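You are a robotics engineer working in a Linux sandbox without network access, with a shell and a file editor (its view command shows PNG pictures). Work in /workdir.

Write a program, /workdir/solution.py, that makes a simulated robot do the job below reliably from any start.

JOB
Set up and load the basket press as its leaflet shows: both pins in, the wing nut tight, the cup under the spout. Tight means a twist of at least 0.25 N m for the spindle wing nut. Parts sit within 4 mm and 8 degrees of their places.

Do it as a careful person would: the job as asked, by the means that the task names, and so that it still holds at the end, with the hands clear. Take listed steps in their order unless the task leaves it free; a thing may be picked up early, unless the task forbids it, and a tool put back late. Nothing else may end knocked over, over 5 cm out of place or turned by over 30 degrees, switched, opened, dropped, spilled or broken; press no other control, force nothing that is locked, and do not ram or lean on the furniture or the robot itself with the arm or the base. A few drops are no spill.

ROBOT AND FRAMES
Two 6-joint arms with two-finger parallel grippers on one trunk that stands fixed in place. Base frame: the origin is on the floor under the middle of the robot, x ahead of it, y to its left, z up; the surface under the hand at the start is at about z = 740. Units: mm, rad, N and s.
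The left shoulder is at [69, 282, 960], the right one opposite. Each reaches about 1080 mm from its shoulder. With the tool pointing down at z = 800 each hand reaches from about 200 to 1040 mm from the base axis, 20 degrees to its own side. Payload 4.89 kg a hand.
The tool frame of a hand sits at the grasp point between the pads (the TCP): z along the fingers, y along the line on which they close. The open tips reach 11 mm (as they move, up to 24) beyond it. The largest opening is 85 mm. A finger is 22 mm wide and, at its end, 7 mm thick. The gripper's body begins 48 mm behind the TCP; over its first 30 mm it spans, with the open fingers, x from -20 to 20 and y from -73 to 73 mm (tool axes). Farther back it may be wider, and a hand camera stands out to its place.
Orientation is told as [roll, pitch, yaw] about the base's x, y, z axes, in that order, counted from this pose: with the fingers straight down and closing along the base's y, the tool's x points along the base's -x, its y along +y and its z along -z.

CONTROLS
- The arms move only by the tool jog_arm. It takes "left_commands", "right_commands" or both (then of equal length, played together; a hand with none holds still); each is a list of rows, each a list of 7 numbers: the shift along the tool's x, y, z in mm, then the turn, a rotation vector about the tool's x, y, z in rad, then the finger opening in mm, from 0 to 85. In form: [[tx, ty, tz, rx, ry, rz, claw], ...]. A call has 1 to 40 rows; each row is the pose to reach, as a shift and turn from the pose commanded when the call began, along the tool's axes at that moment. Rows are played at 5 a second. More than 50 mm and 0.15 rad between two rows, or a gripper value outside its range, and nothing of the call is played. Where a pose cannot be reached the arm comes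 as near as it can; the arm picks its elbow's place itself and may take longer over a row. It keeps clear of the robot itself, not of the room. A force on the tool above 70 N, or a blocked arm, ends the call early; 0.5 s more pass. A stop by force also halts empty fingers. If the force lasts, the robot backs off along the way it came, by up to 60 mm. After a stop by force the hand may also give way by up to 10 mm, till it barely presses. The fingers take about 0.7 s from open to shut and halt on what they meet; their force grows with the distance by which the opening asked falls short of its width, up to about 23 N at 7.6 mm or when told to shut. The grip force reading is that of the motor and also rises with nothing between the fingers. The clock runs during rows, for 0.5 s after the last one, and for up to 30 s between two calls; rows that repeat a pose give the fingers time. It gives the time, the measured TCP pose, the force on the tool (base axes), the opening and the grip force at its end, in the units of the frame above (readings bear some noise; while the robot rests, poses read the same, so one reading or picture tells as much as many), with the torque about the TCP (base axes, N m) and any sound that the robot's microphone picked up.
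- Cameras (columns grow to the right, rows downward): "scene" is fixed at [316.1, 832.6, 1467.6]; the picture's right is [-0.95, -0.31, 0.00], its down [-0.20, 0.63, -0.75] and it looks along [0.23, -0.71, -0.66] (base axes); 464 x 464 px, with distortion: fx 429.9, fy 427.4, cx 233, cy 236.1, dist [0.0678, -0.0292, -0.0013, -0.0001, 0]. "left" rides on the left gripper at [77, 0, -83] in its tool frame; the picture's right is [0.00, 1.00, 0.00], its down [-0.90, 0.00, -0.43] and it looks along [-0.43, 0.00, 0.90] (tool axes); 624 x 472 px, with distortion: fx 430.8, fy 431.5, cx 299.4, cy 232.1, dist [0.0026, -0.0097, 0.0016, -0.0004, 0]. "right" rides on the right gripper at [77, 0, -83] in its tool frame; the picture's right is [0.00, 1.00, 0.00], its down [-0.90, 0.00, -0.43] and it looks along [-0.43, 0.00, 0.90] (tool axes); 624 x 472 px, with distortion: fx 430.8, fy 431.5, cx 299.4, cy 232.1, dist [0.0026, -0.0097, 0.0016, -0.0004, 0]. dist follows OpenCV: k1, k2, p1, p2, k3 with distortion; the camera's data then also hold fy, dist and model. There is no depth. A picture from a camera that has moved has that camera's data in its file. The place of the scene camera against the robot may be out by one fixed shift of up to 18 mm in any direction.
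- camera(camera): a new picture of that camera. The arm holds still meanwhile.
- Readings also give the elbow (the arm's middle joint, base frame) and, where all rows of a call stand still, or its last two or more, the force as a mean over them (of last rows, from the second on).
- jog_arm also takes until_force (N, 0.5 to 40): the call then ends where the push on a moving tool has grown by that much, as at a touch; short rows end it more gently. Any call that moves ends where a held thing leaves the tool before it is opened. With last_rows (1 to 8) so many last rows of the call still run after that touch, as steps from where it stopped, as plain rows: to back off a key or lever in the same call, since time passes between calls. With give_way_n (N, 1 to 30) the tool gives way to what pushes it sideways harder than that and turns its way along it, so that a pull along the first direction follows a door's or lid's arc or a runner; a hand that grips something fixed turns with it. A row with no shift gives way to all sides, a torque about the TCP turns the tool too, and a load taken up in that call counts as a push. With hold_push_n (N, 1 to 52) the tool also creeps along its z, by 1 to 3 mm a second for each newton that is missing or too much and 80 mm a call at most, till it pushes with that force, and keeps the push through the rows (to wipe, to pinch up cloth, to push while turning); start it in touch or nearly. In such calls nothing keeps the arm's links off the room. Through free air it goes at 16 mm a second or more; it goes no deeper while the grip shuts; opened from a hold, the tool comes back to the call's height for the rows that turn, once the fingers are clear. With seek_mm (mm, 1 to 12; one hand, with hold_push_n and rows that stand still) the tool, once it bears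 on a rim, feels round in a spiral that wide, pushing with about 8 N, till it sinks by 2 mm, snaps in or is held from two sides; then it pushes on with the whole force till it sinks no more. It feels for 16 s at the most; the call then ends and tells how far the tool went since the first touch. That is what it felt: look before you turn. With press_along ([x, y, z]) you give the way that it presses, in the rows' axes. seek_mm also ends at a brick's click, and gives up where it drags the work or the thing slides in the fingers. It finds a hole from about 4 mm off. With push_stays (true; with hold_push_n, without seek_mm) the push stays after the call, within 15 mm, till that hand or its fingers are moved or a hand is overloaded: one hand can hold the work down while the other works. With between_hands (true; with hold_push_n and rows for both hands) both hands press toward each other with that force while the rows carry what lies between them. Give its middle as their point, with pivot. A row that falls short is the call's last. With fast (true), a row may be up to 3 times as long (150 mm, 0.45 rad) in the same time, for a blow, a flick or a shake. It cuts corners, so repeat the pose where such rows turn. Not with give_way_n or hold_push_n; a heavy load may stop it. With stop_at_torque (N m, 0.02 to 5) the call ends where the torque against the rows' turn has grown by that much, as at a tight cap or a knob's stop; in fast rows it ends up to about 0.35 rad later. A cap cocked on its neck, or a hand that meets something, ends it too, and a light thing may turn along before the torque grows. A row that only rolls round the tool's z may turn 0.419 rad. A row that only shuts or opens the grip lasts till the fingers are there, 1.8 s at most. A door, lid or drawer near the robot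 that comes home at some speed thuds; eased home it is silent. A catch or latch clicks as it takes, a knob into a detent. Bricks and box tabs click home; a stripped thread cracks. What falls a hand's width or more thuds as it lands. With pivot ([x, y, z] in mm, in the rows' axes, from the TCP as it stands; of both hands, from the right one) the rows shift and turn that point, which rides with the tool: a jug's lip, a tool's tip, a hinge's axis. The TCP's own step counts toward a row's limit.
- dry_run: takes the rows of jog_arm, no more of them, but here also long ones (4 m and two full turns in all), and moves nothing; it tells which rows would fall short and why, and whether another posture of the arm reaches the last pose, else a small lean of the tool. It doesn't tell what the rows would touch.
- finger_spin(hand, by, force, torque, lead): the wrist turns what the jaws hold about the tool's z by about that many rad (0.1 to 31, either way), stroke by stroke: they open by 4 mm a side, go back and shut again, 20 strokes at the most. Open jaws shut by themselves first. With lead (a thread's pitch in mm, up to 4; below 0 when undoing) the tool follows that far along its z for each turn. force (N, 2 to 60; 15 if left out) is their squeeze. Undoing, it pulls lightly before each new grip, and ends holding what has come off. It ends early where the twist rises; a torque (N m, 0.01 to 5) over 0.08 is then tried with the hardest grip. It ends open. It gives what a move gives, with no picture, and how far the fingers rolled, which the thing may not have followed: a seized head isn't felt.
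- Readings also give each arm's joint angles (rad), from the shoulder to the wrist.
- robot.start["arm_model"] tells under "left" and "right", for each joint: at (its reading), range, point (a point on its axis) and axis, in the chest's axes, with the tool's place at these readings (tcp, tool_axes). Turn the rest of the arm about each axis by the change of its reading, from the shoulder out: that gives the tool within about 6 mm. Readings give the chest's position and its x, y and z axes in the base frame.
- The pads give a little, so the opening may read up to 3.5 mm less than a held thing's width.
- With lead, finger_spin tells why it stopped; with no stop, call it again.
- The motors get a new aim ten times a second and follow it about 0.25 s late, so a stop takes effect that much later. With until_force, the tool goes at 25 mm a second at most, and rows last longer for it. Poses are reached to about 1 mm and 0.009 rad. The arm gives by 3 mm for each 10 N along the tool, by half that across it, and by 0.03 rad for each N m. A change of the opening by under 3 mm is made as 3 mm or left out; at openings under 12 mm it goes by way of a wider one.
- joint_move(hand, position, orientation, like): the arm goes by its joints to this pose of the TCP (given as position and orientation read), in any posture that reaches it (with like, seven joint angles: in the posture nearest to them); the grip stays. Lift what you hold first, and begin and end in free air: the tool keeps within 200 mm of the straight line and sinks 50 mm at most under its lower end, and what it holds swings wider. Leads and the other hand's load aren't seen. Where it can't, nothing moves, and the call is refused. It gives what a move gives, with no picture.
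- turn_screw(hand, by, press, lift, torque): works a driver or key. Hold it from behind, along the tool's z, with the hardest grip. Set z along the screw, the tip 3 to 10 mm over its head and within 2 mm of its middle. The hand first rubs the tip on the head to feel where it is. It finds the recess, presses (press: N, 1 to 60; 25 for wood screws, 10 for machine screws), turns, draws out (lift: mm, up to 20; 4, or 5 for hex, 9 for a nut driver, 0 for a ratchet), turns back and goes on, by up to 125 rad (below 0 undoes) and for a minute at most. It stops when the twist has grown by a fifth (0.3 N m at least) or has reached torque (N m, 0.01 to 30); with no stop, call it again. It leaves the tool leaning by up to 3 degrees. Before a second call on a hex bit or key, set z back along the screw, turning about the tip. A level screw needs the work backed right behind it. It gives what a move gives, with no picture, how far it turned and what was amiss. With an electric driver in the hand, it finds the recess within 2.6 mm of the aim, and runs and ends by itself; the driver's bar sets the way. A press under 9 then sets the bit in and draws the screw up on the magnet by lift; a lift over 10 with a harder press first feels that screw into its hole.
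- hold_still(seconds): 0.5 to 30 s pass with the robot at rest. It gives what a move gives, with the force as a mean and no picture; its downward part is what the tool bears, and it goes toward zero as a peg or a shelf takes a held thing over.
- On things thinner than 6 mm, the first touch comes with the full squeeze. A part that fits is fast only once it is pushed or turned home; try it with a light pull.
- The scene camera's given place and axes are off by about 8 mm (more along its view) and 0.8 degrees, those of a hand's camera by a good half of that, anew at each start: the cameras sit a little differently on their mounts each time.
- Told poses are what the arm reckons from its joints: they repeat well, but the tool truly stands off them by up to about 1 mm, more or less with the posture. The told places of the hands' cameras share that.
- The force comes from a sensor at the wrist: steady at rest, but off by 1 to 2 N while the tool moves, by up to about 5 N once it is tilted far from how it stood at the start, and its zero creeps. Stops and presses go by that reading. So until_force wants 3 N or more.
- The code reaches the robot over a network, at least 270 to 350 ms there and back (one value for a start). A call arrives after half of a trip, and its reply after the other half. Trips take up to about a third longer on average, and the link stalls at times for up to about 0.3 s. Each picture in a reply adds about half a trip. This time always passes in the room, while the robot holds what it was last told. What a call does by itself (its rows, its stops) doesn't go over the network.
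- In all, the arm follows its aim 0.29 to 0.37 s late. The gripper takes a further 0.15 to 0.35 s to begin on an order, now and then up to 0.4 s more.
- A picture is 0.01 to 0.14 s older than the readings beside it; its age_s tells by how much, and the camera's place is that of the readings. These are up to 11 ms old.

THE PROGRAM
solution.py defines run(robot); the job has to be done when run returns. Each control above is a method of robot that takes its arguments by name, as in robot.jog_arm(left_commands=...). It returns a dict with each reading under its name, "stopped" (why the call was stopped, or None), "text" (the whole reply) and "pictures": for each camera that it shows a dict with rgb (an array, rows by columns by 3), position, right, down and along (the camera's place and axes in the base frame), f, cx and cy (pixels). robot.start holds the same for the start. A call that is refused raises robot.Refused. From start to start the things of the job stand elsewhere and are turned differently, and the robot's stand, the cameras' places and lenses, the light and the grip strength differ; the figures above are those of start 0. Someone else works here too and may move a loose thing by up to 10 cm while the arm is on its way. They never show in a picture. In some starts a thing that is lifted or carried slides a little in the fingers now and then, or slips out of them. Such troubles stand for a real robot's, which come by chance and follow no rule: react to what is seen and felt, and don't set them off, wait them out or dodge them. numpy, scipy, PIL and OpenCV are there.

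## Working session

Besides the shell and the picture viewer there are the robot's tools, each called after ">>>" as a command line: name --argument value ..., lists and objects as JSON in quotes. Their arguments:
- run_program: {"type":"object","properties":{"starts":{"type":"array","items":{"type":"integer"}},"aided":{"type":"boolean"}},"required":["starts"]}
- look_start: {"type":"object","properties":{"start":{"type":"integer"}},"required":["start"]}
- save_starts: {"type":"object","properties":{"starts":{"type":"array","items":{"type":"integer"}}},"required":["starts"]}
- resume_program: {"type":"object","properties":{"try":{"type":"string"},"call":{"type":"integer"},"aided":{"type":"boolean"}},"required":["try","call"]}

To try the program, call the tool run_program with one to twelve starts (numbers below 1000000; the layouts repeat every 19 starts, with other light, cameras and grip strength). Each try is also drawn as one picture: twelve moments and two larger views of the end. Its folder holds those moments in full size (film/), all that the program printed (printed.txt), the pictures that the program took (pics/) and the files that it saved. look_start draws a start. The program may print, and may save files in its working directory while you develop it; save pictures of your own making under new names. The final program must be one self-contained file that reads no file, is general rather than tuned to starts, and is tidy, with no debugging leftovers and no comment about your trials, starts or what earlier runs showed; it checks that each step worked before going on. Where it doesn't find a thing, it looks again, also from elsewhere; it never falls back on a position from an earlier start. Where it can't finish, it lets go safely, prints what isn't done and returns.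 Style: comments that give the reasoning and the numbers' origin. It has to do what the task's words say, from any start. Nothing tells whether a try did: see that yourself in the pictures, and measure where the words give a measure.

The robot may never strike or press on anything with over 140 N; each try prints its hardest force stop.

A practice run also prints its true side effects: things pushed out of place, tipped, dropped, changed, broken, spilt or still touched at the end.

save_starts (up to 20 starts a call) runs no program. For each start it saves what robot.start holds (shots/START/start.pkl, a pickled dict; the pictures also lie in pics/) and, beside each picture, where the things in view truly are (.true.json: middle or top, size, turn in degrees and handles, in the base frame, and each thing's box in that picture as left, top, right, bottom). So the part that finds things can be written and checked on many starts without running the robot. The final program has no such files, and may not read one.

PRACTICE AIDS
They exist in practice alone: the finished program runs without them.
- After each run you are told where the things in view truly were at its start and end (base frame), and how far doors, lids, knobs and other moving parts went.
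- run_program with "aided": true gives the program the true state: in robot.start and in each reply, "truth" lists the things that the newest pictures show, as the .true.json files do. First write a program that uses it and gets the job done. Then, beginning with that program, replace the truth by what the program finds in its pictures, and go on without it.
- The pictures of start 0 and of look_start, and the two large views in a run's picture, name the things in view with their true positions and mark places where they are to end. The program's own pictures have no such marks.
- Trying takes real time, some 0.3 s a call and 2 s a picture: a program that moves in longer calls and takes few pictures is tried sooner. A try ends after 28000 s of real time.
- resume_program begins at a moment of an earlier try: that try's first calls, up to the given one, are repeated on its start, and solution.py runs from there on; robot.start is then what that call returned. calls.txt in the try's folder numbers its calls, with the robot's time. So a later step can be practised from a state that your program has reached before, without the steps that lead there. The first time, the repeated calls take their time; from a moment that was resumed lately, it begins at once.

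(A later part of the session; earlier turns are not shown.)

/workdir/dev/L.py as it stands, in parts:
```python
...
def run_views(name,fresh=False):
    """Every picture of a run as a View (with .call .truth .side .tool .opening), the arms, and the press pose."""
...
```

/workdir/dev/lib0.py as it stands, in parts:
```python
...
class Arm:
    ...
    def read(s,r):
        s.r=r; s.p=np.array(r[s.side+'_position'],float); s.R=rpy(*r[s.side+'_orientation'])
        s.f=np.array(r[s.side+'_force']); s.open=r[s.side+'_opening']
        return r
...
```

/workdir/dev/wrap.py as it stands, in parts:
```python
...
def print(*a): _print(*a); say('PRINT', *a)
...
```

```bash
cd /workdir; cat src/i_bench.py src/c_kit.py
```

```text
# --------------------------------------------------------------------------------------
# Knowing the table: a survey with both hand cameras, and a fresh look before each grasp.
# --------------------------------------------------------------------------------------
AREA = np.array([(170, -700), (1200, 700)])  # all that the arms can reach of the table
STOCK = {SILVER_HALF: 1, BLACK_HALF: 1, MASH_BAG: 2, HALF_MOON: 2, THRUST_PLATE: 1, WING_NUT: 1,
         MUST_CUP: 1, BASKET_PIN: 2, PIN_HOLDER: 1, PRESS_BLOCK: 2}
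SEEN = 0.3  # the least support of a fit to a part that is looked at closely


class Bench:
    """The two arms, and what they know of the table."""

    def __init__(self, robot):
        self.world = World(TABLE)
        self.arms = [Arm(robot, side, self.world) for side in ("left", "right")]
        self.arms[0].other, self.arms[1].other = self.arms[::-1]

    def park(self, arm):
        aside = flat(340, arm.outward * 600, self.world.table + 400) @ TOOL_DOWN
        if not arm.held and gap(arm.tool, aside)[0] > 20:
            arm.travel(aside, WIDE)

    def visit(self, arm, T):
        """The view from a tool pose, in a list that is empty if the arm cannot get there."""
        try:
            self.park(arm.other)
            arm.travel(T, WIDE)
        except Trouble:
            return []
        return [arm.look()]

    def sweep_table(self, shift=0.0):
        """Views of the whole table from above; the hand turns between them, for the calibration."""
        views = []
        for arm in self.arms:
            for x, y, heading, slant in ((400, 450, 0.2, 0), (420, 130, -0.9, 0), (670, 110, 0.6, 0.1), (950, 120, -0.5, 0.5),
                                         (900, 450, 0.1, 0.4), (640, 520, 1.2, 0.2)):
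                target = (x + shift, arm.outward * (y - shift), self.world.table)
                views += self.visit(arm, arm.aimed(target, 490, arm.outward * heading + shift / 100, slant))
        return views

    def look_round(self, arm, target, distance, count, slants=(-0.5, -0.15, 0.2, 0.55), start=None):
        """Views of a point from as different sides as the arm can reach, beginning near the pose start."""
        def apart(A, B):
            return np.dot(gap(A @ arm.mount, B @ arm.mount), (1, 60))

        start = arm.tool if start is None else start
        easels = [(thing.shape, thing.pose) for thing in self.world.things if thing.shape is EASEL]
        options = [arm.aimed(target, distance, heading, slant)
                   for heading in np.arange(12) * np.pi / 6 for slant in slants]
        options = [T for T in options if arm.room(T, WIDE) > 20 and not any(
            shape.hides(apply(inv(U), [target]), (inv(U) @ T @ arm.mount)[:3, 3])[0] for shape, U in easels)]
        views, visited = [], []
        while options and len(views) < count:
            ranks = [-min(apart(T, U) for U in visited) if visited else apart(T, start) for T in options]
            visited.append(options.pop(int(np.argmin(ranks))))
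            views += self.visit(arm, visited[-1])
        return views

    def look_at(self, target, distance, count):
        """Views of a point by the nearer arm, and by the other one as far as they are too few."""
        views = []
        for arm in sorted(self.arms, key=lambda arm: np.linalg.norm(target - arm.kinematics.base)):
            views += self.look_round(arm, target, distance, count - len(views))
        return views

    def survey(self):
        """Find the press, set the cameras right on it, then find the easels and the parts."""
        world, views = self.world, []
        for shift in (0, 90, -70):
            views += self.sweep_table(shift)
            if not views:
                continue
            learn_wood(views, world.table)
            guesses = Chart(views, *AREA, world.table).matches(THE_PRESS, THE_PRESS.rests[0])[:1]
            if guesses:
                press = fit(PRESS, guesses[0], views, (5, 5, 0.01, 1e-5, 1e-5, 0.04))[0]
                press, support = calibrate(press, views, (6, 3, 1.5))
                if support > 0.5:
                    break
        else:
            raise Trouble("the press was not found")
        world.press = Thing(PRESS, press)
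        world.things = [world.press]
        while len(world.things) < 5:
            T = Chart(views, *(AREA + ((0, -300), (100, 300))), world.table, world.bulk([world.press])).easel()
            if T is None:
                break
            world.things.append(Thing(EASEL, T, margin=3.0))
        with self.wary():
            for arm in self.arms[::-1]:  # only close views tell a camera's shift from its turn
                views += self.look_round(arm, apply(press, (-30, 0, 70)), 235, 5)
        world.press.pose = calibrate(press, views, (4, 2, 1, 0))[0]
        world.table = world.press.pose[2, 3]
        chart = self.chart(views, *AREA)
        for kind in STOCK:
            finds = chart.find(kind, world.bulk(), kind.rests[:1])[:STOCK[kind]]
            world.things += [Thing(kind.shape, T, kind) for quality, T in finds if quality > kind.bar]
        world.floor_plan = chart.bare([thing for thing in world.things if thing.kind])
        with self.wary():
            self.track_down(chart)

    @contextlib.contextmanager
    def wary(self):
        """Keep the arms over the tallest loose part, as long as it is unsure what lies where."""
        self.world.unseen = HALF_HEIGHT + 10
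        try:
            yield
        finally:
            self.world.unseen = 0.0

    def chart(self, views, low, high):
        easels = [(thing.shape, thing.pose) for thing in self.world.things if thing.shape is EASEL]
        return Chart(views, low, high, self.world.table, easels)

    def missing(self, kind):
        return STOCK[kind] - sum(thing.kind is kind for thing in self.world.things)

    def track_down(self, chart):
        """Look closely at what may be a missing part, standing or fallen over."""
        world = self.world
        for kind in filter(self.missing, STOCK):
            leads = [(quality, apply(T, kind.shape.middle)) for quality, T in chart.find(kind, world.bulk(), kind.rests, 6)]
            # What has been there from the start is likelier to be clutter.
            leads = [(quality * (1 if world.bare_room(middle[None])[0] else 0.6), middle) for quality, middle in leads]
            for quality, middle in sorted(leads, key=lambda lead: -lead[0])[:3]:
                if self.missing(kind) and quality > 0.5 * kind.bar:
                    self.examine(kind, middle)

    def examine(self, kind, middle):
        """Add the part that close views show at a point, however it lies, if there is one."""
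        world, views = self.world, self.look_at(middle, 230, 3)
        reach = kind.shape.radius + 40
        finds = self.chart(views, middle - reach, middle + reach).find(kind, world.bulk(), kind.rests, 4) if views else []
        for quality, T in finds[:1]:
            if quality > 0.85 * kind.bar:
                if not kind.upright(T):  # a fallen part rests only roughly as was assumed
                    T = fit(kind.shape, T, views, (2, 2, 3, 0.15, 0.15, 0.08), world.bulk())[0]
                world.things.append(Thing(kind.shape, T, kind))

    def review(self, point):
        """Look round a point, where something may have been moved or have fallen."""
        world = self.world
        spot = np.array([*point[:2], world.table])
        with self.wary():
            views = self.look_at(spot, 420, 3)
            for thing in [thing for thing in world.things if thing.kind and not thing.place]:
                if sum(view.shows(thing.middle[None], world.bulk([thing]))[0] for view in views) > 1:
                    try:
                        self.see_again(thing, views)
                    except Lost:
                        world.things.remove(thing)
            if views:
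                self.track_down(self.chart(views, spot - 280, spot + 280))

    def search(self, kind):
        """Look over the whole table for a loose part of a kind."""
        for shift in (60, -50):
            with self.wary():
                if views := self.sweep_table(shift):
                    self.track_down(self.chart(views, *AREA))
            if any(thing.kind is kind and not thing.place for thing in self.world.things):
                return
        raise Stuck(f"a {kind.name} was not found")

    def see_again(self, thing, views):
        """Fit a loose thing anew."""
        kind, world = thing.kind, self.world
        axes, spread = flat(*thing.middle, yaw_of(thing.pose @ inv(kind.rest))), (3, 3, 0.1, 1e-5, 1e-5, 0.08)
        # Only two views tell how a fallen part leans, and whether a pin lies with one end raised.
        if len(views) > 1 and not kind.upright(thing.pose):
            spread = (3, 3, 1, 0.06, 0.06, 0.1)
        elif len(views) > 1 and kind is BASKET_PIN:
            spread = (3, 3, 1, 1e-5, 0.08, 0.1)
        T, support = fit(thing.shape, thing.pose, views, spread, world.bulk([thing]), axes)
        if support * kind.likeness([T], views, [view.open_pixels() for view in views])[0] ** 0.15 < SEEN:
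            raise Lost(thing, f"the {kind.name} is not where it had been")
        thing.pose = shifted(T, max(0.0, world.table - apply(T, thing.shape.points)[:, 2].min()) * UP)

    def see_press(self, views):
        """The press as these views have it: this takes out what the arm is off by in this posture."""
        press = self.world.press
        T, support = fit(PRESS, press.pose, views, (0.4, 0.4, 0.2, 1e-5, 1e-5, 0.001), self.world.bulk([press]))
        return T if support > 0.4 else press.pose

    def free_spots(self, thing, rest):
        """Poses on bare table, clear of all else, in which a thing can be laid down; near ones first."""
        world, centred = self.world, shifted(rest, -apply(rest, thing.shape.middle) * (1, 1, 0))
        reach = np.linalg.norm(apply(centred, thing.shape.corners)[:, :2], axis=1).max()
        places, room = (array[::10, ::10] for array in world.floor_plan)
        places = places[room > max(reach, 40)]  # the fingers need room as well
        middle = np.array([520, 0, world.table])  # both arms reach well here
        order = np.argsort(np.linalg.norm(places - middle, axis=1) + 0.3 * np.linalg.norm(places - thing.middle, axis=1))
        clear = (place for place in places[order] if world.clearance(np.array([(*place + 20 * UP, reach)]), [thing]) > 35)
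        return [flat(*place, yaw) @ centred for place in itertools.islice(clear, 12) for yaw in np.arange(8) * np.pi / 4]


# --------------------------------------------------------------------------------------
# The kit, in mm. The sizes were measured by fitting these shapes to close pictures.
# The press's frame lies on the table under the spindle, with x away from the spout.
# --------------------------------------------------------------------------------------
TABLE = 740.0  # the table's height in the base frame, as the task gives it
BASE_TOP, FLOOR, POST_TOP, SPINDLE_TOP = 6.0, 65.5, 111.5, 196.0
POST_Y, CUP_X, CUP_LEVEL = 77.0, -116.6, 8.0
HALF_HEIGHT, BAG_HEIGHT, BOARD_HEIGHT, BLOCK_HEIGHT, PLATE_HEIGHT = 72.0, 52.0, 14.0, 26.0, 22.0
BLACK_LUG_TOP, SILVER_LUG_TOP = 53.5, 61.0
PIN_SHAFT, PIN_HEAD = 32.0, 17.5
RIM = FLOOR + HALF_HEIGHT

PRESS = Shape(
    Solid(box(-146.4, 92.3, -104, 104), 0, BASE_TOP, edges="t"),
    *(Solid(disc(5.4, x, y), BASE_TOP, 11, edges="t") for x in (-135.9, 80.2) for y in (-93, 93)),
    Solid(disc(27.7, -116.9), BASE_TOP, 7.4, hole=disc(24.2, -116.9), edges="t"),
    Solid(np.vstack([arc(72, -2.93, 2.93, count=68), arc(68.9, 2.93, -2.93, count=68)]),
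          FLOOR, 74.6, edges="t"),
    Solid(disc(72), FLOOR - 3, FLOOR, edges=""),
    Solid(box(-101.6, -68, -14.6, 14.6), FLOOR - 3, 72, edges="t"),
    *(Solid(disc(7.5, 0, y), BASE_TOP, POST_TOP, hole=disc(3.35, 0, y), edges="ts")
      for y in (-POST_Y, POST_Y)),
    Solid(disc(6.9), FLOOR, SPINDLE_TOP - 4, (SPINDLE_TOP + 0.3, 1.8), edges="ts"),
    step=3.0)


def basket_half(lug_top):
    """Ten staves, two hoops, two lugs; x runs from the basket's axis to the middle stave gap."""
    staves = [Solid(turned(box(53.6, 58.9, -6.55, 6.55), (k - 4.5) * np.pi / 10), 0, 71.6, edges="ts")
              for k in range(10)]
    hoop = np.vstack([arc(60.3, -1.53, 1.53, count=40), arc(58.6, 1.53, -1.53, count=40)])
    lugs = [Solid(disc(8.1, 0, y), lug_top - 6.7, lug_top, hole=disc(3.45, 0, y), edges="tb")
            for y in (-POST_Y, POST_Y)]
    return Shape(*staves, Solid(hoop, 10.4, 24.4, edges="tb"), Solid(hoop, 47.3, 61.3, edges="tb"), *lugs)


def mirrored(half_outline):
    """A whole outline from its half with y >= 0."""
    upper = np.array(half_outline, float)
    return np.vstack([upper[:-1], upper[:0:-1] * (1, -1)])


# The cloth shines grey toward its outline, so that only the hue shows where a bag ends.
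BAG = Shape(Solid(
    mirrored([(50, 0), (49.2, 8.3), (47, 16.8), (43.4, 24.8), (38, 32.2), (31.3, 39), (23.2, 44.1), (15.4, 46.6),
              (8.7, 46.8), (4.3, 43.4), (2.1, 37.1), (1.2, 28), (0.7, 19), (1.4, 12.8), (4.4, 7.7), (7.4, 3.7),
              (8.4, 0)]),
    (0, 8), (3, 4), (9, 0.9), 22, (41, 0.6), (46.5, 2.6), (50, 5.3), (BAG_HEIGHT, 8)), step=3.0, by_hue=True)
BOARD = Shape(Solid(np.vstack([arc(50.2, -1.553, 1.553, count=40), arc(8.6, 1.466, -1.466, count=10)]),
                    0, BOARD_HEIGHT))
BLOCK = Shape(Solid(box(-36.2, 36.2, -10.4, 10.4), 0.3, BLOCK_HEIGHT - 0.3))
PLATE = Shape(Solid(disc(33.9), 0, 8.2, hole=disc(7.9), edges="tb"),
              Solid(disc(16), 8.2, PLATE_HEIGHT, hole=disc(7.9)))
NUT = Shape(Solid(disc(14.2), 0, 22, hole=disc(7.4)),
            Solid(box(13.3, 29.6, -3.8, 3.8), 4.7, 22.8), Solid(box(-29.6, -13.3, -3.8, 3.8), 4.7, 22.8))
CUP = Shape(Solid(disc(24), (0, 2.8), (14, 1.9), (28, 0.9), 41.5, hole=disc(22.5)))
PIN = Shape(Solid(disc(6.9), 0.3, PIN_HEAD - 0.8, (PIN_HEAD - 0.2, 0.45)),
            Solid(disc(2.9), (-PIN_SHAFT, 1.5), 5 - PIN_SHAFT, 0, edges="bs"), step=1.5, cell=0.25)
PIN_BLOCK = Shape(Solid(box(-45, 0, -18, 18), 0, 22, hole=disc(3.8, -25), edges="t"),
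                  Solid(box(0, 45, -18, 18), 0, 22, hole=disc(3.8, 25), edges="t"))
# A leaflet's easel, drawn lying on its side: a panel that leans back by 30 degrees, a foot
# plate, and the room between them, where its struts stand.
EASEL = Shape(Solid(np.array([(0, 0), (3, 0), (152, 264), (150, 265)], float), -210, 210),
              Solid(box(0, 193, 0, 2), -210, 210),
              Solid(np.array([(3, 0), (193, 0), (151, 262)], float), -195, 195, edges=""), step=8, cell=1.0)
```

```bash
cd /workdir; cat src/d_vision.py; cat dev/x_nudge.py; cat dev/L.py
```

```text
# --------------------------------------------------------------------------------------
# Seeing: a shape's pose is fitted to the edges in pictures.
# --------------------------------------------------------------------------------------
EDGE_FLOOR = 4.0  # grey levels per pixel: a weaker slope is grain or a soft shadow
HUE_WEIGHTS = (50, 0, 150)  # turn a tint into about as many grey levels


def tint(colour):
    """Brightness, redness and blueness as logarithms, so that light and cast only add to them."""
    red, green, blue = np.moveaxis(np.log(np.maximum(colour, 0) + 8.0), -1, 0)
    return np.stack([(red + green + blue) / 3, red - green, blue - green], -1)


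class Lens:
    """What a hand's told poses are off by, and how its camera sees the table.

    offset: how the camera truly sits on its mount. zeros: what each joint's reading is off by.
    """

    def __init__(self):
        self.offset, self.zeros, self.wood = np.eye(4), np.zeros(6), np.zeros(3)

    def correction(self, screws):
        """From told to true poses, in a posture whose joints move the hand by these screws."""
        twist = screws @ self.zeros
        return pose(twist[:3], twist[3:])


class View:
    """A picture, its camera, and the robot's own parts that stand in it."""

    def __init__(self, picture, lens, screws, blockers=()):
        self.lens, self.screws, self.blockers = lens, screws, list(blockers)
        self.image = cv2.GaussianBlur(np.asarray(picture["rgb"], np.float32), (0, 0), 0.7)
        self.size = np.array(self.image.shape[1::-1])
        self.focal = np.array([picture["f"], picture.get("fy", picture["f"])], float)
        self.centre = np.array([picture["cx"], picture["cy"]], float)
        self.bend = np.array(picture.get("dist", np.zeros(5)), float)
        u, _, vt = np.linalg.svd(np.array([picture[axis] for axis in ("right", "down", "along")], float).T)
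        self.told = np.eye(4)
        self.told[:3, :3], self.told[:3, 3] = u @ vt, picture["position"]

    @property
    def pose(self):
        return self.lens.correction(self.screws) @ self.told @ self.lens.offset

    @property
    def eye(self):
        return self.pose[:3, 3]

    def coarser(self, times):
        """This view with pixels that are so many times as wide."""
        view = copy.copy(self)
        view.image = cv2.resize(self.image, None, fx=1 / times, fy=1 / times, interpolation=cv2.INTER_AREA)
        view.size = np.array(view.image.shape[1::-1])
        view.focal, view.centre = self.focal / times, (self.centre + 0.5) / times - 0.5
        return view

    def project(self, points):
        local = apply(inv(self.pose), points)
        depth = np.maximum(local[..., 2], 1e-3)
        x, y = local[..., 0] / depth, local[..., 1] / depth
        r2 = np.minimum(x * x + y * y, 1.5)  # the lens model folds back far outside the picture
        k1, k2, p1, p2, k3 = self.bend
        radial = 1 + r2 * (k1 + r2 * (k2 + r2 * k3))
        inside = r2 < 1.5
        bent = np.stack([x * radial + inside * (2 * p1 * x * y + p2 * (r2 + 2 * x * x)),
                         y * radial + inside * (p1 * (r2 + 2 * y * y) + 2 * p2 * x * y)], -1)
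        return bent * self.focal + self.centre

    def frames(self, pixels, border=3):
        return ((pixels > border) & (pixels < self.size - 1 - border)).all(-1)

    def shows(self, points, others=()):
        """Which points lie in the picture and behind none of the (shape, pose) pairs."""
        shown = self.frames(self.project(points))
        for shape, T in self.blockers + list(others):
            if shown.any():
                back = inv(T)
                shown[shown] = ~shape.hides(apply(back, points[shown]), apply(back, self.eye))
        return shown

    def open_pixels(self, others=()):
        """A mask of the picture without its border, the fingers and the given (shape, pose) pairs."""
        mask = np.pad(np.ones(self.size[::-1] - 2, np.uint8), 1)
        for shape, T in self.blockers + list(others):
            for solid in shape.solids:
                corners = apply(T, solid.corners[::len(solid.corners) // 150 + 1])
                rods = np.linspace(corners[:, None], corners[None], 5).reshape(-1, 3)
                ahead = rods[apply(inv(self.pose), rods)[:, 2] > 10]
                if len(ahead):
                    pixels = np.clip(self.project(ahead), -2e4, 2e4).astype(np.int32)
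                    cv2.fillConvexPoly(mask, cv2.convexHull(pixels), 0)
        return cv2.erode(mask, np.ones((7, 7), np.uint8))

    def tints(self, points):
        """The tints at rows of points, against the table's."""
        return tint(self.sample(self.project(points))) - self.lens.wood

    def sample(self, pixels):
        return cv2.remap(self.image, pixels.astype(np.float32), None, cv2.INTER_CUBIC,
                         borderMode=cv2.BORDER_REPLICATE)


class Edges:
    """A shape's edge points in one view, with the picture's slope across each of them."""
    STEP = 0.5  # pixels

    def __init__(self, view, shape, T, reach, others=()):
        index = shape.seen_from(apply(inv(T), view.eye))
        index = index[::len(index) // 900 + 1]
        points = apply(T, shape.points[index])
        pixels = view.project(points)
        along = view.project(points + shape.along[index] @ T[:3, :3].T) - pixels
        camera = view.pose
        local = apply(inv(camera), points)
        scale = view.focal[0] / np.maximum(local[:, 2], 1)
        # An edge that points at the camera says nothing.
        keep = view.shows(points, others) & (np.linalg.norm(along, axis=1) > 0.2 * scale)
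        self.points, self.count = points[keep], int(keep.sum())
        pixels, along, local = pixels[keep], unit(along[keep]), local[keep]
        across = along[:, ::-1] * (1, -1)
        # How many pixels the edge moves across itself for 1 mm along each base axis.
        lean = -(across * local[:, :2]).sum(1) / local[:, 2]
        self.pull = np.c_[across, lean] @ camera[:3, :3].T * scale[keep, None]
        self.offsets = np.arange(-reach, reach + self.STEP / 2, self.STEP)
        self.slope = np.zeros((self.count, len(self.offsets)))
        if self.count:
            spots = np.arange(-reach - self.STEP, reach + 1.5 * self.STEP, self.STEP)
            line = pixels[:, None] + across[:, None] * spots[:, None]
            colours = sum(view.sample(line + k * along[:, None]) for k in (-1, 0, 1)) / 3
            if shape.by_hue:
                colours = tint(colours) * HUE_WEIGHTS
            self.slope = np.linalg.norm(colours[:, 2:] - colours[:, :-2], axis=2)
        self.peaks = np.zeros(self.slope.shape, bool)
        middle = self.slope[:, 1:-1]
        self.peaks[:, 1:-1] = (middle >= self.slope[:, :-2]) & (middle > self.slope[:, 2:]) & (middle > EDGE_FLOOR)
        self.strength = self.peaks * self.slope ** 2 / (self.slope ** 2 + (2.5 * EDGE_FLOOR) ** 2)

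    def jacobian(self, frame):
        """Pixels across each edge per shift and turn of the shape along the axes of a frame."""
        return np.hstack([self.pull @ frame[:3, :3],
                          np.cross(self.points - frame[:3, 3], self.pull) @ frame[:3, :3]])

    def nearest(self, width):
        """Offset (pixels) and strength of the likeliest edge at each point."""
        best = (self.strength * np.exp(-0.5 * (self.offsets / width) ** 2)).argmax(1)
        k, rows = np.clip(best, 1, len(self.offsets) - 2), np.arange(self.count)
        a, b, c = (self.slope[rows, k + i] for i in (-1, 0, 1))
        fine = np.clip(0.5 * (a - c) / np.minimum(a - 2 * b + c, -1e-6), -1, 1)
        return self.offsets[k] + fine * self.STEP, self.strength[rows, best]


def nudged(T, frame, twist):
    """The pose shifted and turned along the axes of a frame."""
    return frame @ pose(twist[:3], twist[3:]) @ inv(frame) @ T


def robust_solve(jacobian, offsets, weights, width, spread, drift=0.0):
    """Least squares that ignores offsets far over width; spread and drift are the prior."""
    step = np.zeros(jacobian.shape[1])
    for _ in range(6):
        # Neighbouring points share their errors, so each counts a quarter.
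        w = 0.25 * weights / (1 + ((offsets - jacobian @ step) / width) ** 2) ** 2
        step = np.linalg.solve(jacobian.T @ (jacobian * w[:, None]) + np.diag(spread ** -2.0),
                               jacobian.T @ (w * offsets) - drift / spread ** 2)
    return step


def coarse_search(edges, frame, spread):
    """The twist within about two spreads that lays most of the shape on edges."""
    jacobian = np.vstack([e.jacobian(frame) for e in edges])
    strength = np.vstack([e.strength for e in edges])
    thin = len(jacobian) // 400 + 1
    jacobian, strength = jacobian[::thin], strength[::thin]
    rng, rows = np.random.default_rng(0), np.arange(len(jacobian))
    tries = np.zeros((1, 6))
    for scatter, blur in ((1.0, 2.5), (0.4, 2.0), (0.2, 1.3), (0.08, 0.9)):
        soft = ndimage.gaussian_filter1d(strength, blur / Edges.STEP, axis=1, mode="constant")
        soft = np.minimum(soft * 2.5 * blur / Edges.STEP, 1)
        soft[:, [0, -1]] = 0
        tries = np.vstack([tries, tries[rng.integers(len(tries), size=2000)]
                           + rng.normal(size=(2000, 6)) * spread * scatter])
        cells = np.rint((tries @ jacobian.T - edges[0].offsets[0]) / Edges.STEP).astype(int)
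        scores = soft[rows, np.clip(cells, 0, soft.shape[1] - 1)].mean(1)
        tries = tries[np.argsort(0.002 * ((tries / spread) ** 2).sum(1) - scores)[:25]]
    return tries[0]


def fit(shape, guess, views, spread, others=(), axes=None):
    """The shape's pose near a guess, and the share of its edges that the pictures bear out.

    spread: how far off the guess may be (3 x mm, 3 x rad) along the axes of the pose
    `axes`, or else along the base's axes through the shape's middle.
    """
    spread = np.array(spread, float)
    frame = pose(apply(guess, shape.middle)) if axes is None else axes
    if shape.by_hue:  # hue is grainy and cloth is lumpy: a pixel need not be finer than 0.9 mm
        views = [view.coarser(max(1.0, 0.9 * view.focal[0] / np.linalg.norm(view.eye - frame[:3, 3]))) for view in views]
    edges = [Edges(view, shape, guess, 1, others) for view in views]
    views = [view for view, e in zip(views, edges) if e.count >= 12]
    if not views:
        return guess, 0.0
    swing = np.concatenate([np.linalg.norm(e.jacobian(frame) * spread, axis=1) for e in edges if e.count])
    reach = float(np.clip(np.ceil(2.5 * np.percentile(swing, 80)), 4, 45))
    twist = coarse_search([Edges(view, shape, guess, reach, others) for view in views], frame, spread)
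    for reach in (4, 3, 2.5, 2.5):
        edges = [Edges(view, shape, nudged(guess, frame, twist), reach, others) for view in views]
        offsets, weights = np.hstack([e.nearest(reach / 2) for e in edges])
        twist = twist + robust_solve(np.vstack([e.jacobian(frame) for e in edges]), offsets, weights,
                                     reach / 2.5, spread, twist)
    support = (weights * np.exp(-0.5 * offsets ** 2)).sum() / max(len(offsets), 12)
    return nudged(guess, frame, twist), float(support)


def calibrate(press, views, doubts):
    """Fit the press's pose and each hand's errors together; returns the pose and its support.

    Each view is first matched on its own, as far as doubt mm away. That finds the right edges
    even while the camera is still far off.
    """
    lenses = list(dict.fromkeys(view.lens for view in views))
    # The press stands level on the table. A camera is off by some 5 mm and half a degree, and
    # a joint by the 1.5 mrad that make a millimetre at the tool.
    spread = np.array([50, 50, 0.3, 1e-5, 1e-5, 1] + ([5, 5, 8] + [0.01] * 3 + [0.0015] * 6) * len(lenses))
    for doubt in doubts:
        frame, blocks, found = pose(apply(press, PRESS.middle)), [], []
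        for view in views:
            seen = fit(PRESS, press, [view], [doubt] * 3 + [doubt / 600] * 3)[0] if doubt else press
            edges, slip = Edges(view, PRESS, seen, 2.5), inv(frame) @ seen @ inv(press) @ frame
            block = np.zeros((edges.count, len(spread)))
            block[:, :6] = edges.jacobian(frame)
            column = 6 + 12 * lenses.index(view.lens)
            block[:, column:column + 12] = -np.c_[edges.jacobian(view.pose), edges.jacobian(np.eye(4)) @ view.screws]
            offsets, weights = edges.nearest(1.25)
            blocks.append(block)
            found.append((offsets + block[:, :6] @ twist_of(slip), weights * np.exp(-0.5 * offsets ** 2)))
        offsets, weights = np.hstack(found)
        drift = np.concatenate([(0, 0, press[2, 3] - TABLE, 0, 0, 0)]
                               + [np.r_[twist_of(lens.offset), lens.zeros] for lens in lenses])
        step = robust_solve(np.vstack(blocks), offsets, weights, 1.5 + 1.5 * doubt, spread, drift)
        press = nudged(press, frame, step[:6])
        for lens, change in zip(lenses, step[6:].reshape(-1, 12)):
            lens.offset, lens.zeros = lens.offset @ pose(change[:3], change[3:6]), lens.zeros + change[6:]
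    return press, float(weights.sum() / max(len(weights), 12))



_real_fill = Job.fill
def x_fill(job, place):
    w = job.world; QUIET[0] = True
    _real_fill(job, place); thing = place.thing
    arm = min(job.arms, key=lambda a: gap(a.tool, thing.pose)[0])
    top = BAG_HEIGHT if place.kind is MASH_BAG else BOARD_HEIGHT
    tests = [(0, 6, (0, 4, 0)), (0, 6, (0, -4, 0)), (0, 12, (0, 4, 0)), (0, 12, (0, -4, 0)), (0, 8, (3, 0, 0)), (0, 8, (-3, 0, 0)), (30, 8, (0, 2, 0.08)), (30, 8, (0, -2, -0.08))]
    for op, push, (dx, dy, da) in tests[::1 if job.places.index(place) == 4 else 2]:
        opts = [thing.pose @ flat(x, 0, top, h) @ TOOL_DOWN @ pose(turn=(0, lean, 0)) @ pose((11 * np.sign(lean), 0, -tip_reach(op))) for x in (26, 30) for h in (0, np.pi) for lean in (0, 0.15, -0.15, 0.3, -0.3)]
        T = max(opts, key=lambda T: min(arm.room(T, op, [thing]), 6) - slant_of(T) - strain(arm, T)); say('room', arm.room(T, op, [thing]), slant_of(T))
        arm.travel(T @ flat(z=-HOVER - 20), WIDE); a = job.measure(place, [arm.look()]); t0 = truth_of(thing)[-48:]
        arm.grip(op); arm.line(shifted(T, 80 * UP), step=12); arm.line(shifted(T, 12 * UP), step=12); arm.line(shifted(T, -5 * UP), step=3, until_force=4)
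        F = thing.pose @ flat(x=25.35); S = arm.aim; E = F @ flat(dx, dy, 0, da) @ inv(F) @ S
        arm.send([S] * 3 + steps(S, E, 0.7) + [E] * 4, hold_push_n=push, press_along=arm.downward()); f = arm.force; got = (inv(F) @ arm.tool @ inv(S) @ F)
        arm.rise(3, 8, 20, 40, 60, 80); arm.travel(T @ flat(z=-HOVER - 20), WIDE); b = job.measure(place, [arm.look()])
        D = inv(a @ flat(x=25.35)) @ b @ flat(x=25.35)
        print(place.name, op, push, (dx, dy, da), 'tool', got[:3, 3], 'moved', D[:2, 3], round(yaw_of(D), 3), 'F', f, t0[-40:], truth_of(thing)[-48:-7])
Job.fill = x_fill
# load the sources into one namespace, plus helpers for offline work
import pickle,glob,json,sys,time,os
for _f in sorted(glob.glob('/workdir/src/[a-z]_*.py')): exec(compile(open(_f).read(),_f,'exec'))
np.set_printoptions(precision=2,suppress=True,linewidth=170)
Z66=np.zeros((6,6))
def load_survey(n):
    L=pickle.load(open(f'/workdir/dev/surv/{n}.pkl','rb'))
    lens={s:Lens() for s in('left','right','scene')}
    views=[View(l['pic'],lens[l['side']],Z66,[(FINGER,l['tool']@T) for T in finger_poses(85)] if 'tool' in l else []) for l in L]
    truth={}
    for f in glob.glob(f'/workdir/shots/{n}/pics/*.true.json'):
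        for t in json.load(open(f))['things']: truth[(t['name'],tuple(t['centre']))]=t
    for l in L:
        for t in l['truth'] or []: truth[(t['name'],tuple(t['centre']))]=t
    return views,lens,list(truth.values())
def draw(view,items,scale=1):
    im=cv2.resize(np.clip(view.image,0,255).astype(np.uint8)[...,::-1],None,fx=scale,fy=scale,interpolation=cv2.INTER_CUBIC).copy()
    for shape,T in items:
        idx=shape.seen_from(apply(inv(T),view.eye))
        for p in view.project(apply(T,shape.points[idx])):
            if abs(p).max()<5000: cv2.circle(im,tuple(np.rint((p+.5)*scale-.5).astype(int).tolist()),0 if scale<2 else 1,(0,255,0),-1)
    return im
def tile(ims,cols,out='/workdir/view/a.png',scale=1):
    h=max(i.shape[0] for i in ims); w=max(i.shape[1] for i in ims)
    M=np.zeros((-(-len(ims)//cols)*h,cols*w,3),np.uint8)
    for k,i in enumerate(ims): r,c=divmod(k,cols); M[r*h:r*h+i.shape[0],c*w:c*w+i.shape[1]]=i
    if scale!=1: M=cv2.resize(M,None,fx=scale,fy=scale,interpolation=cv2.INTER_AREA)
    cv2.imwrite(out,M)
def calibrated_survey(n):
    views,lens,truth=load_survey(n)
    P,offs=pickle.load(open('/workdir/dev/surv/cal.pkl','rb'))[n]
    for k in lens: lens[k].offset=offs[k]
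    return views,lens,truth,P
def true_pose(t):
    x,y,z=t['centre']; a=np.radians(t['yaw']); n=t['name']
    if 'half' in n and 'board' not in n: return flat(x,y,740,a+np.pi/2)@flat(-26)
    if 'bag' in n: return flat(x,y,740,a+np.pi/2)@flat(-25.5)
    if 'board' in n: return flat(x,y,740,a+np.pi/2)@flat(-25.5)
    if n=='press block': return flat(x,y,740,a-np.pi/2)
    if n=='basket pin': return flat(x,y,z,a-np.pi/2)@pose(turn=(0,np.pi/2,0))@flat(z=7)
    return flat(x,y,740,a)
class _R: pass
def run_views(name,fresh=False):
    """Every picture of a run as a View (with .call .truth .side .tool .opening), the arms, and the press pose."""
    s,L=pickle.load(open(f'/workdir/runs/{name}/log.pkl','rb')); r=_R(); r.start=s; w=World(740.)
    arms={k:Arm(r,k,w) for k in('left','right')}; arms['left'].other,arms['right'].other=arms['right'],arms['left']
    out=[]
    for i,(n,k,rep) in enumerate(L):
        if n=='camera':
            a=arms[k['camera']]; v=View(rep['pictures'][a.side],a.lens,a.screws,a.fingers()+a.other.fingers())
            v.call,v.truth,v.side,v.told_tool,v.opening=i+1,rep.get('truth'),a.side,a.told,a.opening; out.append(v)
        elif rep:
            for a in arms.values(): a.note(rep)
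    f=f'/workdir/runs/{name}/cal.pkl'
    if fresh or not os.path.exists(f):
        V=out[:22]; learn_wood(V[:12],740); P=Chart(V[:12],*AREA,740).matches(THE_PRESS,THE_PRESS.rests[0])[0]; P=fit(PRESS,P,V[:12],(5,5,0.01,1e-5,1e-5,0.04))[0]
        P,s1=calibrate(P,V[:12],(6,3,1.5)); P,s2=calibrate(P,V,(4,2,1,0)); pickle.dump((P,s1,s2,[vars(a.lens) for a in arms.values()]),open(f,'wb'))
    P,s1,s2,ls=pickle.load(open(f,'rb'))
    for a,l in zip(arms.values(),ls): vars(a.lens).update(l)
    for v in out: v.tool=v.lens.correction(v.screws)@v.told_tool
    return out,arms,P,(s1,s2)
```

```bash
cd /workdir; cat dev/x_bag.py | head -40; cat dev/drops.py; cat dev/wrap.py | head -120
```

```text
def x_fill(job, place):
    w = job.world; QUIET[0] = True
    thing = [t for t in w.things if t.kind is MASH_BAG and not t.place][0]
    method, thing, (arm, g, T, _) = job.choose(place)
    job.take(arm, thing, g)
    spot = job.best_target(arm, job.free_spots(thing, thing.kind.rest)); job.lay_down(arm, spot)
    side = np.sign(g.tool[1, 3]); R = {}
    sets = dict(A=(26, 12, 9, 7), B=(26, 12, 9, 39), C=(26, 12, 9, 3), D=(20, 12, 9, 39), E=(20, 0, 9, 7), F=(20, 0, 3, 39), G=(20, 0, 3, 7))
    for rep in range(9):
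        for name, (y, lean, bite, rel) in sets.items():
            try:
                gs = pinches((24.5, side * y, BAG_HEIGHT - 12), X, 46, bite, leans=np.radians([lean, -lean]), play=8)
                h = min(gs, key=lambda a: gap(a.tool, g.tool)[1]); 
                arm.line(thing.pose @ h.tool @ flat(z=-HOVER), opening=WIDE); job.see_again(thing, [arm.look()])
                job.close_on(arm, thing, h); arm.rise(3, 8, 16, 28, 45, 60)
                drop = RIM + 1.5 - FLOOR - (BAG_HEIGHT - 12 - bite)
                arm.line(shifted(spot, drop * UP) @ inv(arm.hold), step=5); job.see_hold(arm)
                P0 = thing.pose.copy(); t0 = truth_of(thing); arm.held = None
                arm.grip(46 + rel); arm.line(spot @ h.tool @ flat(z=-HOVER), opening=WIDE)
                thing.pose = spot; job.see_again(thing, [arm.look()])
                a, b = (apply(inv(spot) @ P, BAG.middle) for P in (P0, thing.pose))
                d = np.array([b[0] - a[0], side * (b[1] - a[1]), side * np.degrees(yaw_of(inv(P0) @ thing.pose))])
                say('DROP', name, d, t0[-50:], truth_of(thing)[-50:]); R.setdefault(name, []).append(d)
            except Trouble as t:
                say('x', t); arm.held = None; arm.grip(WIDE); job.review(thing.middle)
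                thing = min([t for t in w.things if t.kind is MASH_BAG], key=lambda t: gap(t.pose, spot)[0])
    for name, v in R.items(): print(name, sets[name], np.mean(v, 0), np.std(v, 0))
    raise ZeroDivisionError
Job.fill = x_fill
# per drop: grasp, true pose in the hand just before, true pose after (in the place's frame)
import glob,sys,re,numpy as np
num=lambda s:np.array(list(map(float,s.split())))
A={}
for pat in sys.argv[1:]:
  for run in sorted(glob.glob(f'/workdir/runs/{pat}*')):
    try: tr=open(run+'/trace.txt').read()
    except: continue
    m=re.findall(r'calibrate \d+ sup \S+ \[\s*(\S+)\s+(\S+)\s+\S+\s*\] \[\s*\S+\s+\S+\s+(\S+?)\s*\]',tr)
    if not m: continue
    px,py,yaw=map(float,m[-1]); px,py=round(px/5)*5,round(py/5)*5; yaw=round(yaw/90)*90
    G=H=None
    for l in tr.splitlines():
        if ' choose ' in l and ' G ' in l:
            G=num(re.search(r'G \[([^\]]*)\]',l)[1]); lean=re.search(r'lean (\d+)',l)[1]; H=None
        t=re.search(r'TRUE \[(\S+), (\S+), (\S+)\] yaw (\S+) tilt (\S+)',l)
        if t:
            x,y,z,a,tl=map(float,t.groups()); sg=np.sign(x-px); P=np.array([sg*(x-px)-26,sg*(y-py),(a-yaw+180)%180-90,tl])
            if 'see_hold' in l: H=P
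            if ' measure ' in l and ('bag' in l or 'board' in l) and H is not None and abs(H[0])<8:
                s=np.sign(G[1]); key='bag' if 'bag' in l else 'board'; f=np.array([1,s,s,1])
                M=re.search(r'measure \D+ \[([^\]]*)\] \[([^\]]*)\]',l); mt,mr=num(M[1]),num(M[2])
                mid=np.array([mt[0],mt[1]+25.3*np.radians(mr[2]),mr[2]])
                print(run[-11:],key,'back ' if 'back' in l else 'front',f'G {G[1]:5.1f} lean {lean:>2} hand',H*f,'end',(P*f)[:3],'seen',(mid*f[:3]).round(1))
                A.setdefault(key,[]).append(np.r_[H*f,(P*f)[:3],((P-H)*f)[:3],(mid-P[:3])*f[:3]]); H=None
np.set_printoptions(precision=1,suppress=True,linewidth=200)
for k,v in A.items(): print(k,'hand(4) end(3) change(3) seen-true(3)\n',np.mean(v,0),'\n',np.std(v,0))


# ---------------- development wrapper (never part of the final file) ----------------
import pickle, time as _time, traceback, base64, zlib, os
np.set_printoptions(precision=2, suppress=True, linewidth=200)
LOG = []; TRUTH = {}; STATE = dict(calls=0, clock=0)
class Spy:
    def __init__(s, r): s.r = r; s.start = r.start; s.Refused = r.Refused
    def __getattr__(s, name):
        def call(**k):
            rep = getattr(s.r, name)(**k); STATE['calls'] += 1
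            STATE['clock'] = rep.get('clock', STATE['clock'])
            if rep.get('truth') is not None and name == 'camera': TRUTH['now'] = rep['truth']
            LOG.append((name, k, {a: b for a, b in rep.items() if a != 'text' or rep.get('stopped')}))
            if name != 'camera':
                side = 'left' if 'left_commands' in k or k.get('hand') == 'left' else 'right'
                snd = [l for l in rep['text'].splitlines() if 'sound' in l.lower() or 'heard' in l.lower()]
                if rep['stopped'] or snd or VERBOSE:
                    say('   ', name, side, len(k.get(side + '_commands', ())), {a: b for a, b in k.items() if 'commands' not in a}, np.array(rep[side + '_position']), 'F', np.array(rep[side + '_force']), 'T', np.array(rep[side + '_wrist_torque']), 'op', rep[side + '_opening'], rep[side + '_grasp_force'], (rep['stopped'] or '')[:70], *snd)
            return rep
        return call
_print = print; TRACE = open('trace.txt', 'w')
def say(*a): _print(' '.join(' '.join(map(str, (f"[{STATE['calls']} {STATE['clock']:.0f}s]", *a))).replace('np.float64', '').replace('array', '').split()), file=TRACE, flush=True)
def print(*a): _print(*a); say('PRINT', *a)
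def brief(T): return f"{T[:3,3]} {np.degrees(turn_of(T))}"
NAMES = {id(k.shape): k.name for k in STOCK}; NAMES[id(PRESS)] = 'press'; NAMES[id(EASEL)] = 'easel'
FITS = []; QUIET = [False]
_fit = fit
def fit(shape, guess, views, spread, others=(), axes=None):
    T, s = _fit(shape, guess, views, spread, others, axes)
    if views and not QUIET[0] and not (shape is NUT and s < 0.5 and len(others)):
        say('  fit', NAMES.get(id(shape)), f'{len(views)}v sup {s:.2f} moved', apply(T, shape.middle) - apply(guess, shape.middle), np.degrees(turn_of(T @ inv(guess))))
        v = views[0]; im = np.clip(v.image, 0, 255).astype(np.uint8)[..., ::-1].copy()
        pts = apply(T, shape.points[shape.seen_from(apply(inv(T), v.eye))]); pts = pts[v.shows(pts, others)]
        for p in np.rint(v.project(pts)).astype(int): im[p[1], p[0]] = (0, 255, 0)
        cv2.imwrite(f"fit_{STATE['calls']:03d}_{len(FITS):03d}_{NAMES.get(id(shape),'x').split()[-1]}.png", im); FITS.append(1)
    return T, s
def quiet(cls, name):
    f = getattr(cls, name)
    def g(*a, **k):
        old = QUIET[0]; QUIET[0] = True
        try: return f(*a, **k)
        finally: QUIET[0] = old
    setattr(cls, name, g)
quiet(Bench, 'survey'); quiet(Chart, 'find')
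_calibrate = calibrate
def calibrate(press, views, reaches):
    P, s = _calibrate(press, views, reaches)
    say('calibrate', len(views), f'sup {s:.2f}', brief(P), [(l.offset[:3, 3], l.zeros * 1000) for l in dict.fromkeys(v.lens for v in views)])
    return P, s
_find = Chart.find
def find(self, kind, *a):
    r = _find(self, kind, *a); say('  find', kind.name, [(round(q, 2), apply(T, kind.shape.middle).round(), round(np.degrees(tilt_of(T)))) for q, T in r[:3]]); return r
Chart.find = find
def traced(cls, name, show):
    f = getattr(cls, name, None)
    if f is None: return
    def g(*a, **k):
        t = _time.process_time(); r = f(*a, **k); say(name, show(a, r), f'({_time.process_time()-t:.1f}s)'); return r
    setattr(cls, name, g)
traced(Job, 'choose', lambda a, r: f"{a[1].name}: {r[0].__name__} at {r[1].middle.round()} {r[2][0].side} " + (f"w{r[2][1].width} cost {r[2][1].cost:.2f} lean {np.degrees(slant_of(r[1].pose@r[2][1].tool)):.0f} G {brief(r[2][1].tool)}" if isinstance(r[2][1], Grasp) else f"{r[2][2]}"))
traced(Job, 'take', lambda a, r: f"opening {a[1].opening} squeeze {a[1].squeeze} force {a[1].force}")
traced(Job, 'touch_down', lambda a, r: f"{r:.2f} force {a[1].force}")
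def truth_of(thing):
    key = thing.kind.name.split()[-1] if 'hooped' not in thing.kind.name else thing.kind.name.split()[0]
    c = [t for t in TRUTH.get('now', []) if key in t['name'] and ('pin block' not in t['name'])]
    if not c: return ''
    t = min(c, key=lambda t: np.linalg.norm(thing.middle - t['centre'])); return f"ERR {(thing.middle - t['centre']).round(1)} TRUE {t['centre']} yaw {t['yaw']} tilt {t['tilt']}"
traced(Job, 'measure', lambda a, r: f"{a[1].name} {brief(inv(a[1].pose) @ r)} err {a[1].error(r)[0]:.1f}mm {np.degrees(a[1].error(r)[1]):.1f}deg " + truth_of(a[1].thing))
traced(Job, 'sits', lambda a, r: f"{a[1].name} {r}")
traced(Job, 'seat', lambda a, r: f"{a[2].name} {r}")
traced(Job, 'see_again', lambda a, r: f"{a[1].middle} " + truth_of(a[1]))
traced(Job, 'see_hold', lambda a, r: f"{a[1].held.middle} slide {brief(a[1].hold @ a[1].grasp.tool)} " + truth_of(a[1].held))
traced(Job, 'thread_pin', lambda a, r: f"{r} left {a[1].tool[2,3]-a[2][2,3]:.1f} force {a[1].force}")
traced(Job, 'review', lambda a, r: f"{a[1]}")
traced(Job, 'examine', lambda a, r: f'{a[1].name} {a[2]} missing {a[0].missing(a[1])} last {brief(a[0].world.things[-1].pose)} ' + (truth_of(a[0].world.things[-1]) if a[0].world.things[-1].kind else ''))
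traced(Job, 'search', lambda a, r: f"{a[1].name}")
traced(Wrench, 'pull_tight', lambda a, r: f'{r} level {a[0].level:.1f} ' + str([l[2][a[0].arm.side + '_wrist_torque'][2] for l in LOG[-14:]]))
traced(Job, 'put_aside', lambda a, r: "")
traced(Bench, 'survey', lambda a, r: [(t.middle.round(), round(np.degrees(yaw_of(t.pose @ inv(EASEL_REST))))) for t in a[0].world.things if t.shape is EASEL])
def dump_state(job):
    kinds = list(STOCK); w = job.world
    return dict(table=w.table, things=[(kinds.index(t.kind) if t.kind else 'P' if t.shape is PRESS else 'E', t.pose, t.margin, job.places.index(t.place) if t.place else None) for t in w.things],
                lens=[(vars(a.lens), a.mount) for a in job.arms], plan=[x.astype(np.float32) for x in w.floor_plan], calls=STATE['calls'], start={k: v for k, v in job.arms[0].robot.start.items() if k in ('arm_model', 'chest position', 'chest axes')})
def load_state(job, S):
    kinds = list(STOCK); w = job.world; w.table = S['table']; w.unseen = 0; w.things = []
    for k, T, m, p in S['things']:
        t = Thing(PRESS if k == 'P' else EASEL if k == 'E' else kinds[k].shape, T, None if isinstance(k, str) else kinds[k], m)
        if p is not None: t.place = job.places[p]; job.places[p].thing = t; t.place.done = True
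        w.things.append(t)
    w.press = w.things[0]; w.floor_plan = S['plan']; STATE['calls'] = S['calls']
    for a, (l, mount) in zip(job.arms, S['lens']): vars(a.lens).update(l); a.mount = mount
_run = run
def run(robot):
    robot = Spy(robot); t0 = _time.time()
    class Stop(BaseException): pass
    _fill, _survey = Job.fill, Job.survey
    def fill(job, place, *a):
        k = job.places.index(place)
        if k < FIRST: return
        if k > LAST: raise Stop
        job.arms[0].send([job.arms[0].aim])
        pickle.dump(dump_state(job), open(f'state{k}.pkl', 'wb')); say('=====', k, place.name, f'real {_time.time()-t0:.0f}s')
        return _fill(job, place, *a)
    Job.fill = fill
    if RESUME:
        S = pickle.loads(zlib.decompress(base64.b64decode(RESUME)))
        pic = dict(rgb=np.zeros((8, 8, 3)), f=1, cx=0, cy=0, right=(1, 0, 0), down=(0, 1, 0), along=(0, 0, 1), position=(0, 0, 0))
        robot.start = {**robot.start, **S['start'], 'pictures': dict(left=pic, right=pic)}
        Job.survey = lambda job: load_state(job, S)
    try: _run(robot)
    except Stop: pass
    except Exception: print(traceback.format_exc()[-1500:])
    finally:
        say(f'end, real {_time.time()-t0:.0f}s cpu {_time.process_time():.0f}s')
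        if KEEP: pickle.dump((robot.start, LOG), open('log.pkl', 'wb'))
```

```bash
cd /workdir; cat > dev/bagset.py <<'E'
exec(open('/workdir/dev/L.py').read())
import re
out=[]
for run in sorted(glob.glob('/workdir/runs/01[2-9]_*')+glob.glob('/workdir/runs/020_*')):
    name=os.path.basename(run)
    if not os.path.exists(run+'/log.pkl') or not os.path.exists(run+'/trace.txt'): continue
    tr=open(run+'/trace.txt').read()
    ms=re.findall(r'\[(\d+) \d+s\] measure (back|front) (mash bag|board) .*TRUE',tr)
    if not ms or 'calibrate' not in tr: continue
    try: V,arms,P,s=run_views(name)
    except Exception as e: print(name,'x',e); continue
    seen=set()
    for c,side,kind in ms:
        v=[v for v in V if v.call==int(c)]
        if not v or (side,kind) in seen: continue
        seen.add((side,kind)); v=v[0]; v.image=v.image.astype(np.float16)
        out.append((name,side,kind,v,P))
    print(name,s,len(seen),flush=True)
class _V: pass
D=[(n,s,k,{a:b for a,b in vars(v).items() if a not in('lens','blockers')},vars(v.lens),[T for _,T in v.blockers],P) for n,s,k,v,P in out]
pickle.dump(D,open('/tmp/bagset.pkl','wb')); print(len(D)); print(D[-1][3]['truth'])
E
time python dev/bagset.py
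```

```text
016_start38 (0.8690596748794962, 0.8376098992234788) 4
016_start41 (0.8026127104375997, 0.7860531617579367) 1
016_start42 (0.710113380840661, 0.7137634077520949) 4
016_start45 (0.7974760665164156, 0.7772293509881932) 4
016_start46 (0.8438053820502794, 0.8058970428276001) 4
016_start48 (0.8290034422378988, 0.8109320849731496) 4
016_start49 (0.8351869462707789, 0.8024778304769263) 4
016_start53 (0.807151632274399, 0.8045171525644867) 4
016_start54 (0.8341445367823676, 0.8136638360477559) 4
019_start76 (0.8157836922956513, 0.7975409063752977) 4
020_start65 (0.8378419606405738, 0.8096345411846647) 4
020_start67 (0.7503201843326718, 0.7441401843453895) 4
020_start69 (0.8473108097986342, 0.8310489000838482) 4
020_start70 (0.826902834423651, 0.7970745001529931) 4
020_start71 (0.8091171458558829, 0.7946487074603727) 4
020_start74 (0.7905839891826301, 0.7850178035112418) 4
020_start75 (0.8640469749639927, 0.8247503446925916) 4
020_start77 (0.8581367070511398, 0.8350593898399904) 4
020_start78 (0.7653573129811692, 0.7611719538866603) 3
020_start81 (0.836717318341791, 0.8325273162691358) 1
020_start82 (0.8122918980866125, 0.7868541188270679) 4
77
[{'name': 'black-hooped basket half', 'centre': [661.0, 9.0, 842.0], 'size': [170.0, 68.0, 72.0], 'yaw': -90.0, 'tilt': 0, 'foot_top_z': [806.0, 878.0]}, {'name': 'silver-hooped basket half', 'centre': [609.0, 10.0, 842.0], 'size': [170.0, 68.0, 72.0], 'yaw': 90.0, 'tilt': 0, 'foot_top_z': [806.0, 878.0]}, {'name': 'basket pin', 'centre': [635.0, -67.0, 860.0], 'size': [14.0, 14.0, 50.0], 'yaw': -127.0, 'tilt': 0, 'foot_top_z': [835.0, 885.0]}, {'name': 'mash bag', 'centre': [610.0, 13.0, 832.0], 'size': [100.0, 49.0, 52.0], 'yaw': 88.0, 'tilt': 0, 'foot_top_z': [806.0, 858.0]}, {'name': 'half-moon board', 'centre': [660.0, 12.0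, 865.0], 'size': [101.0, 50.0, 14.0], 'yaw': -88.0, 'tilt': 0, 'foot_top_z': [858.0, 872.0]}, {'name': 'press block', 'centre': [662.0, -145.0, 753.0], 'size': [22.0, 74.0, 26.0], 'yaw': 91.0, 'tilt': 0, 'foot_top_z': [740.0, 766.0]}, {'name': 'basket pin', 'centre': [635.0, 87.0, 860.0], 'size': [14.0, 14.0, 50.0], 'yaw': -144.0, 'tilt': 0, 'foot_top_z': [835.0, 885.0]}, {'name': 'mash bag', 'centre': [660.0, 10.0, 832.0], 'size': [100.0, 49.0, 52.0], 'yaw': -92.0, 'tilt': 0, 'foot_top_z': [806.0, 858.0]}, {'name': 'half-moon board', 'centre': [609.0, 11.0, 865.0], 'size': [101.0, 50.0, 14.0], 'yaw': 92.0, 'tilt': 0, 'foot_top_z': [858.0, 872.0]}, {'name': 'press block', 'centre': [352.0, 54.0, 753.0], 'size': [22.0, 74.0, 26.0], 'yaw': -55.0, 'tilt': 0, 'foot_top_z': [740.0, 766.0]}, {'name': 'must cup', 'centre': [780.0, 405.0, 761.0], 'size': [48.0, 48.0, 42.0], 'yaw': -171.0, 'tilt': 0, 'foot_top_z': [740.0, 782.0]}, {'name': 'spindle wing nut', 'centre': [553.0, -188.0, 752.0], 'size': [60.0, 28.0, 24.0], 'yaw': -64.0, 'tilt': 0, 'foot_top_z': [740.0, 764.0]}, {'name': 'press leaflet', 'centre': [870.0, 14.0, 873.0], 'size': [420.0, 193.0, 265.0], 'yaw': -91.0, 'tilt': 0, 'foot_top_z': [740.0, 1005.0]}]
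real	2m13.364s
user	3m33.115s
sys	0m2.985s
```

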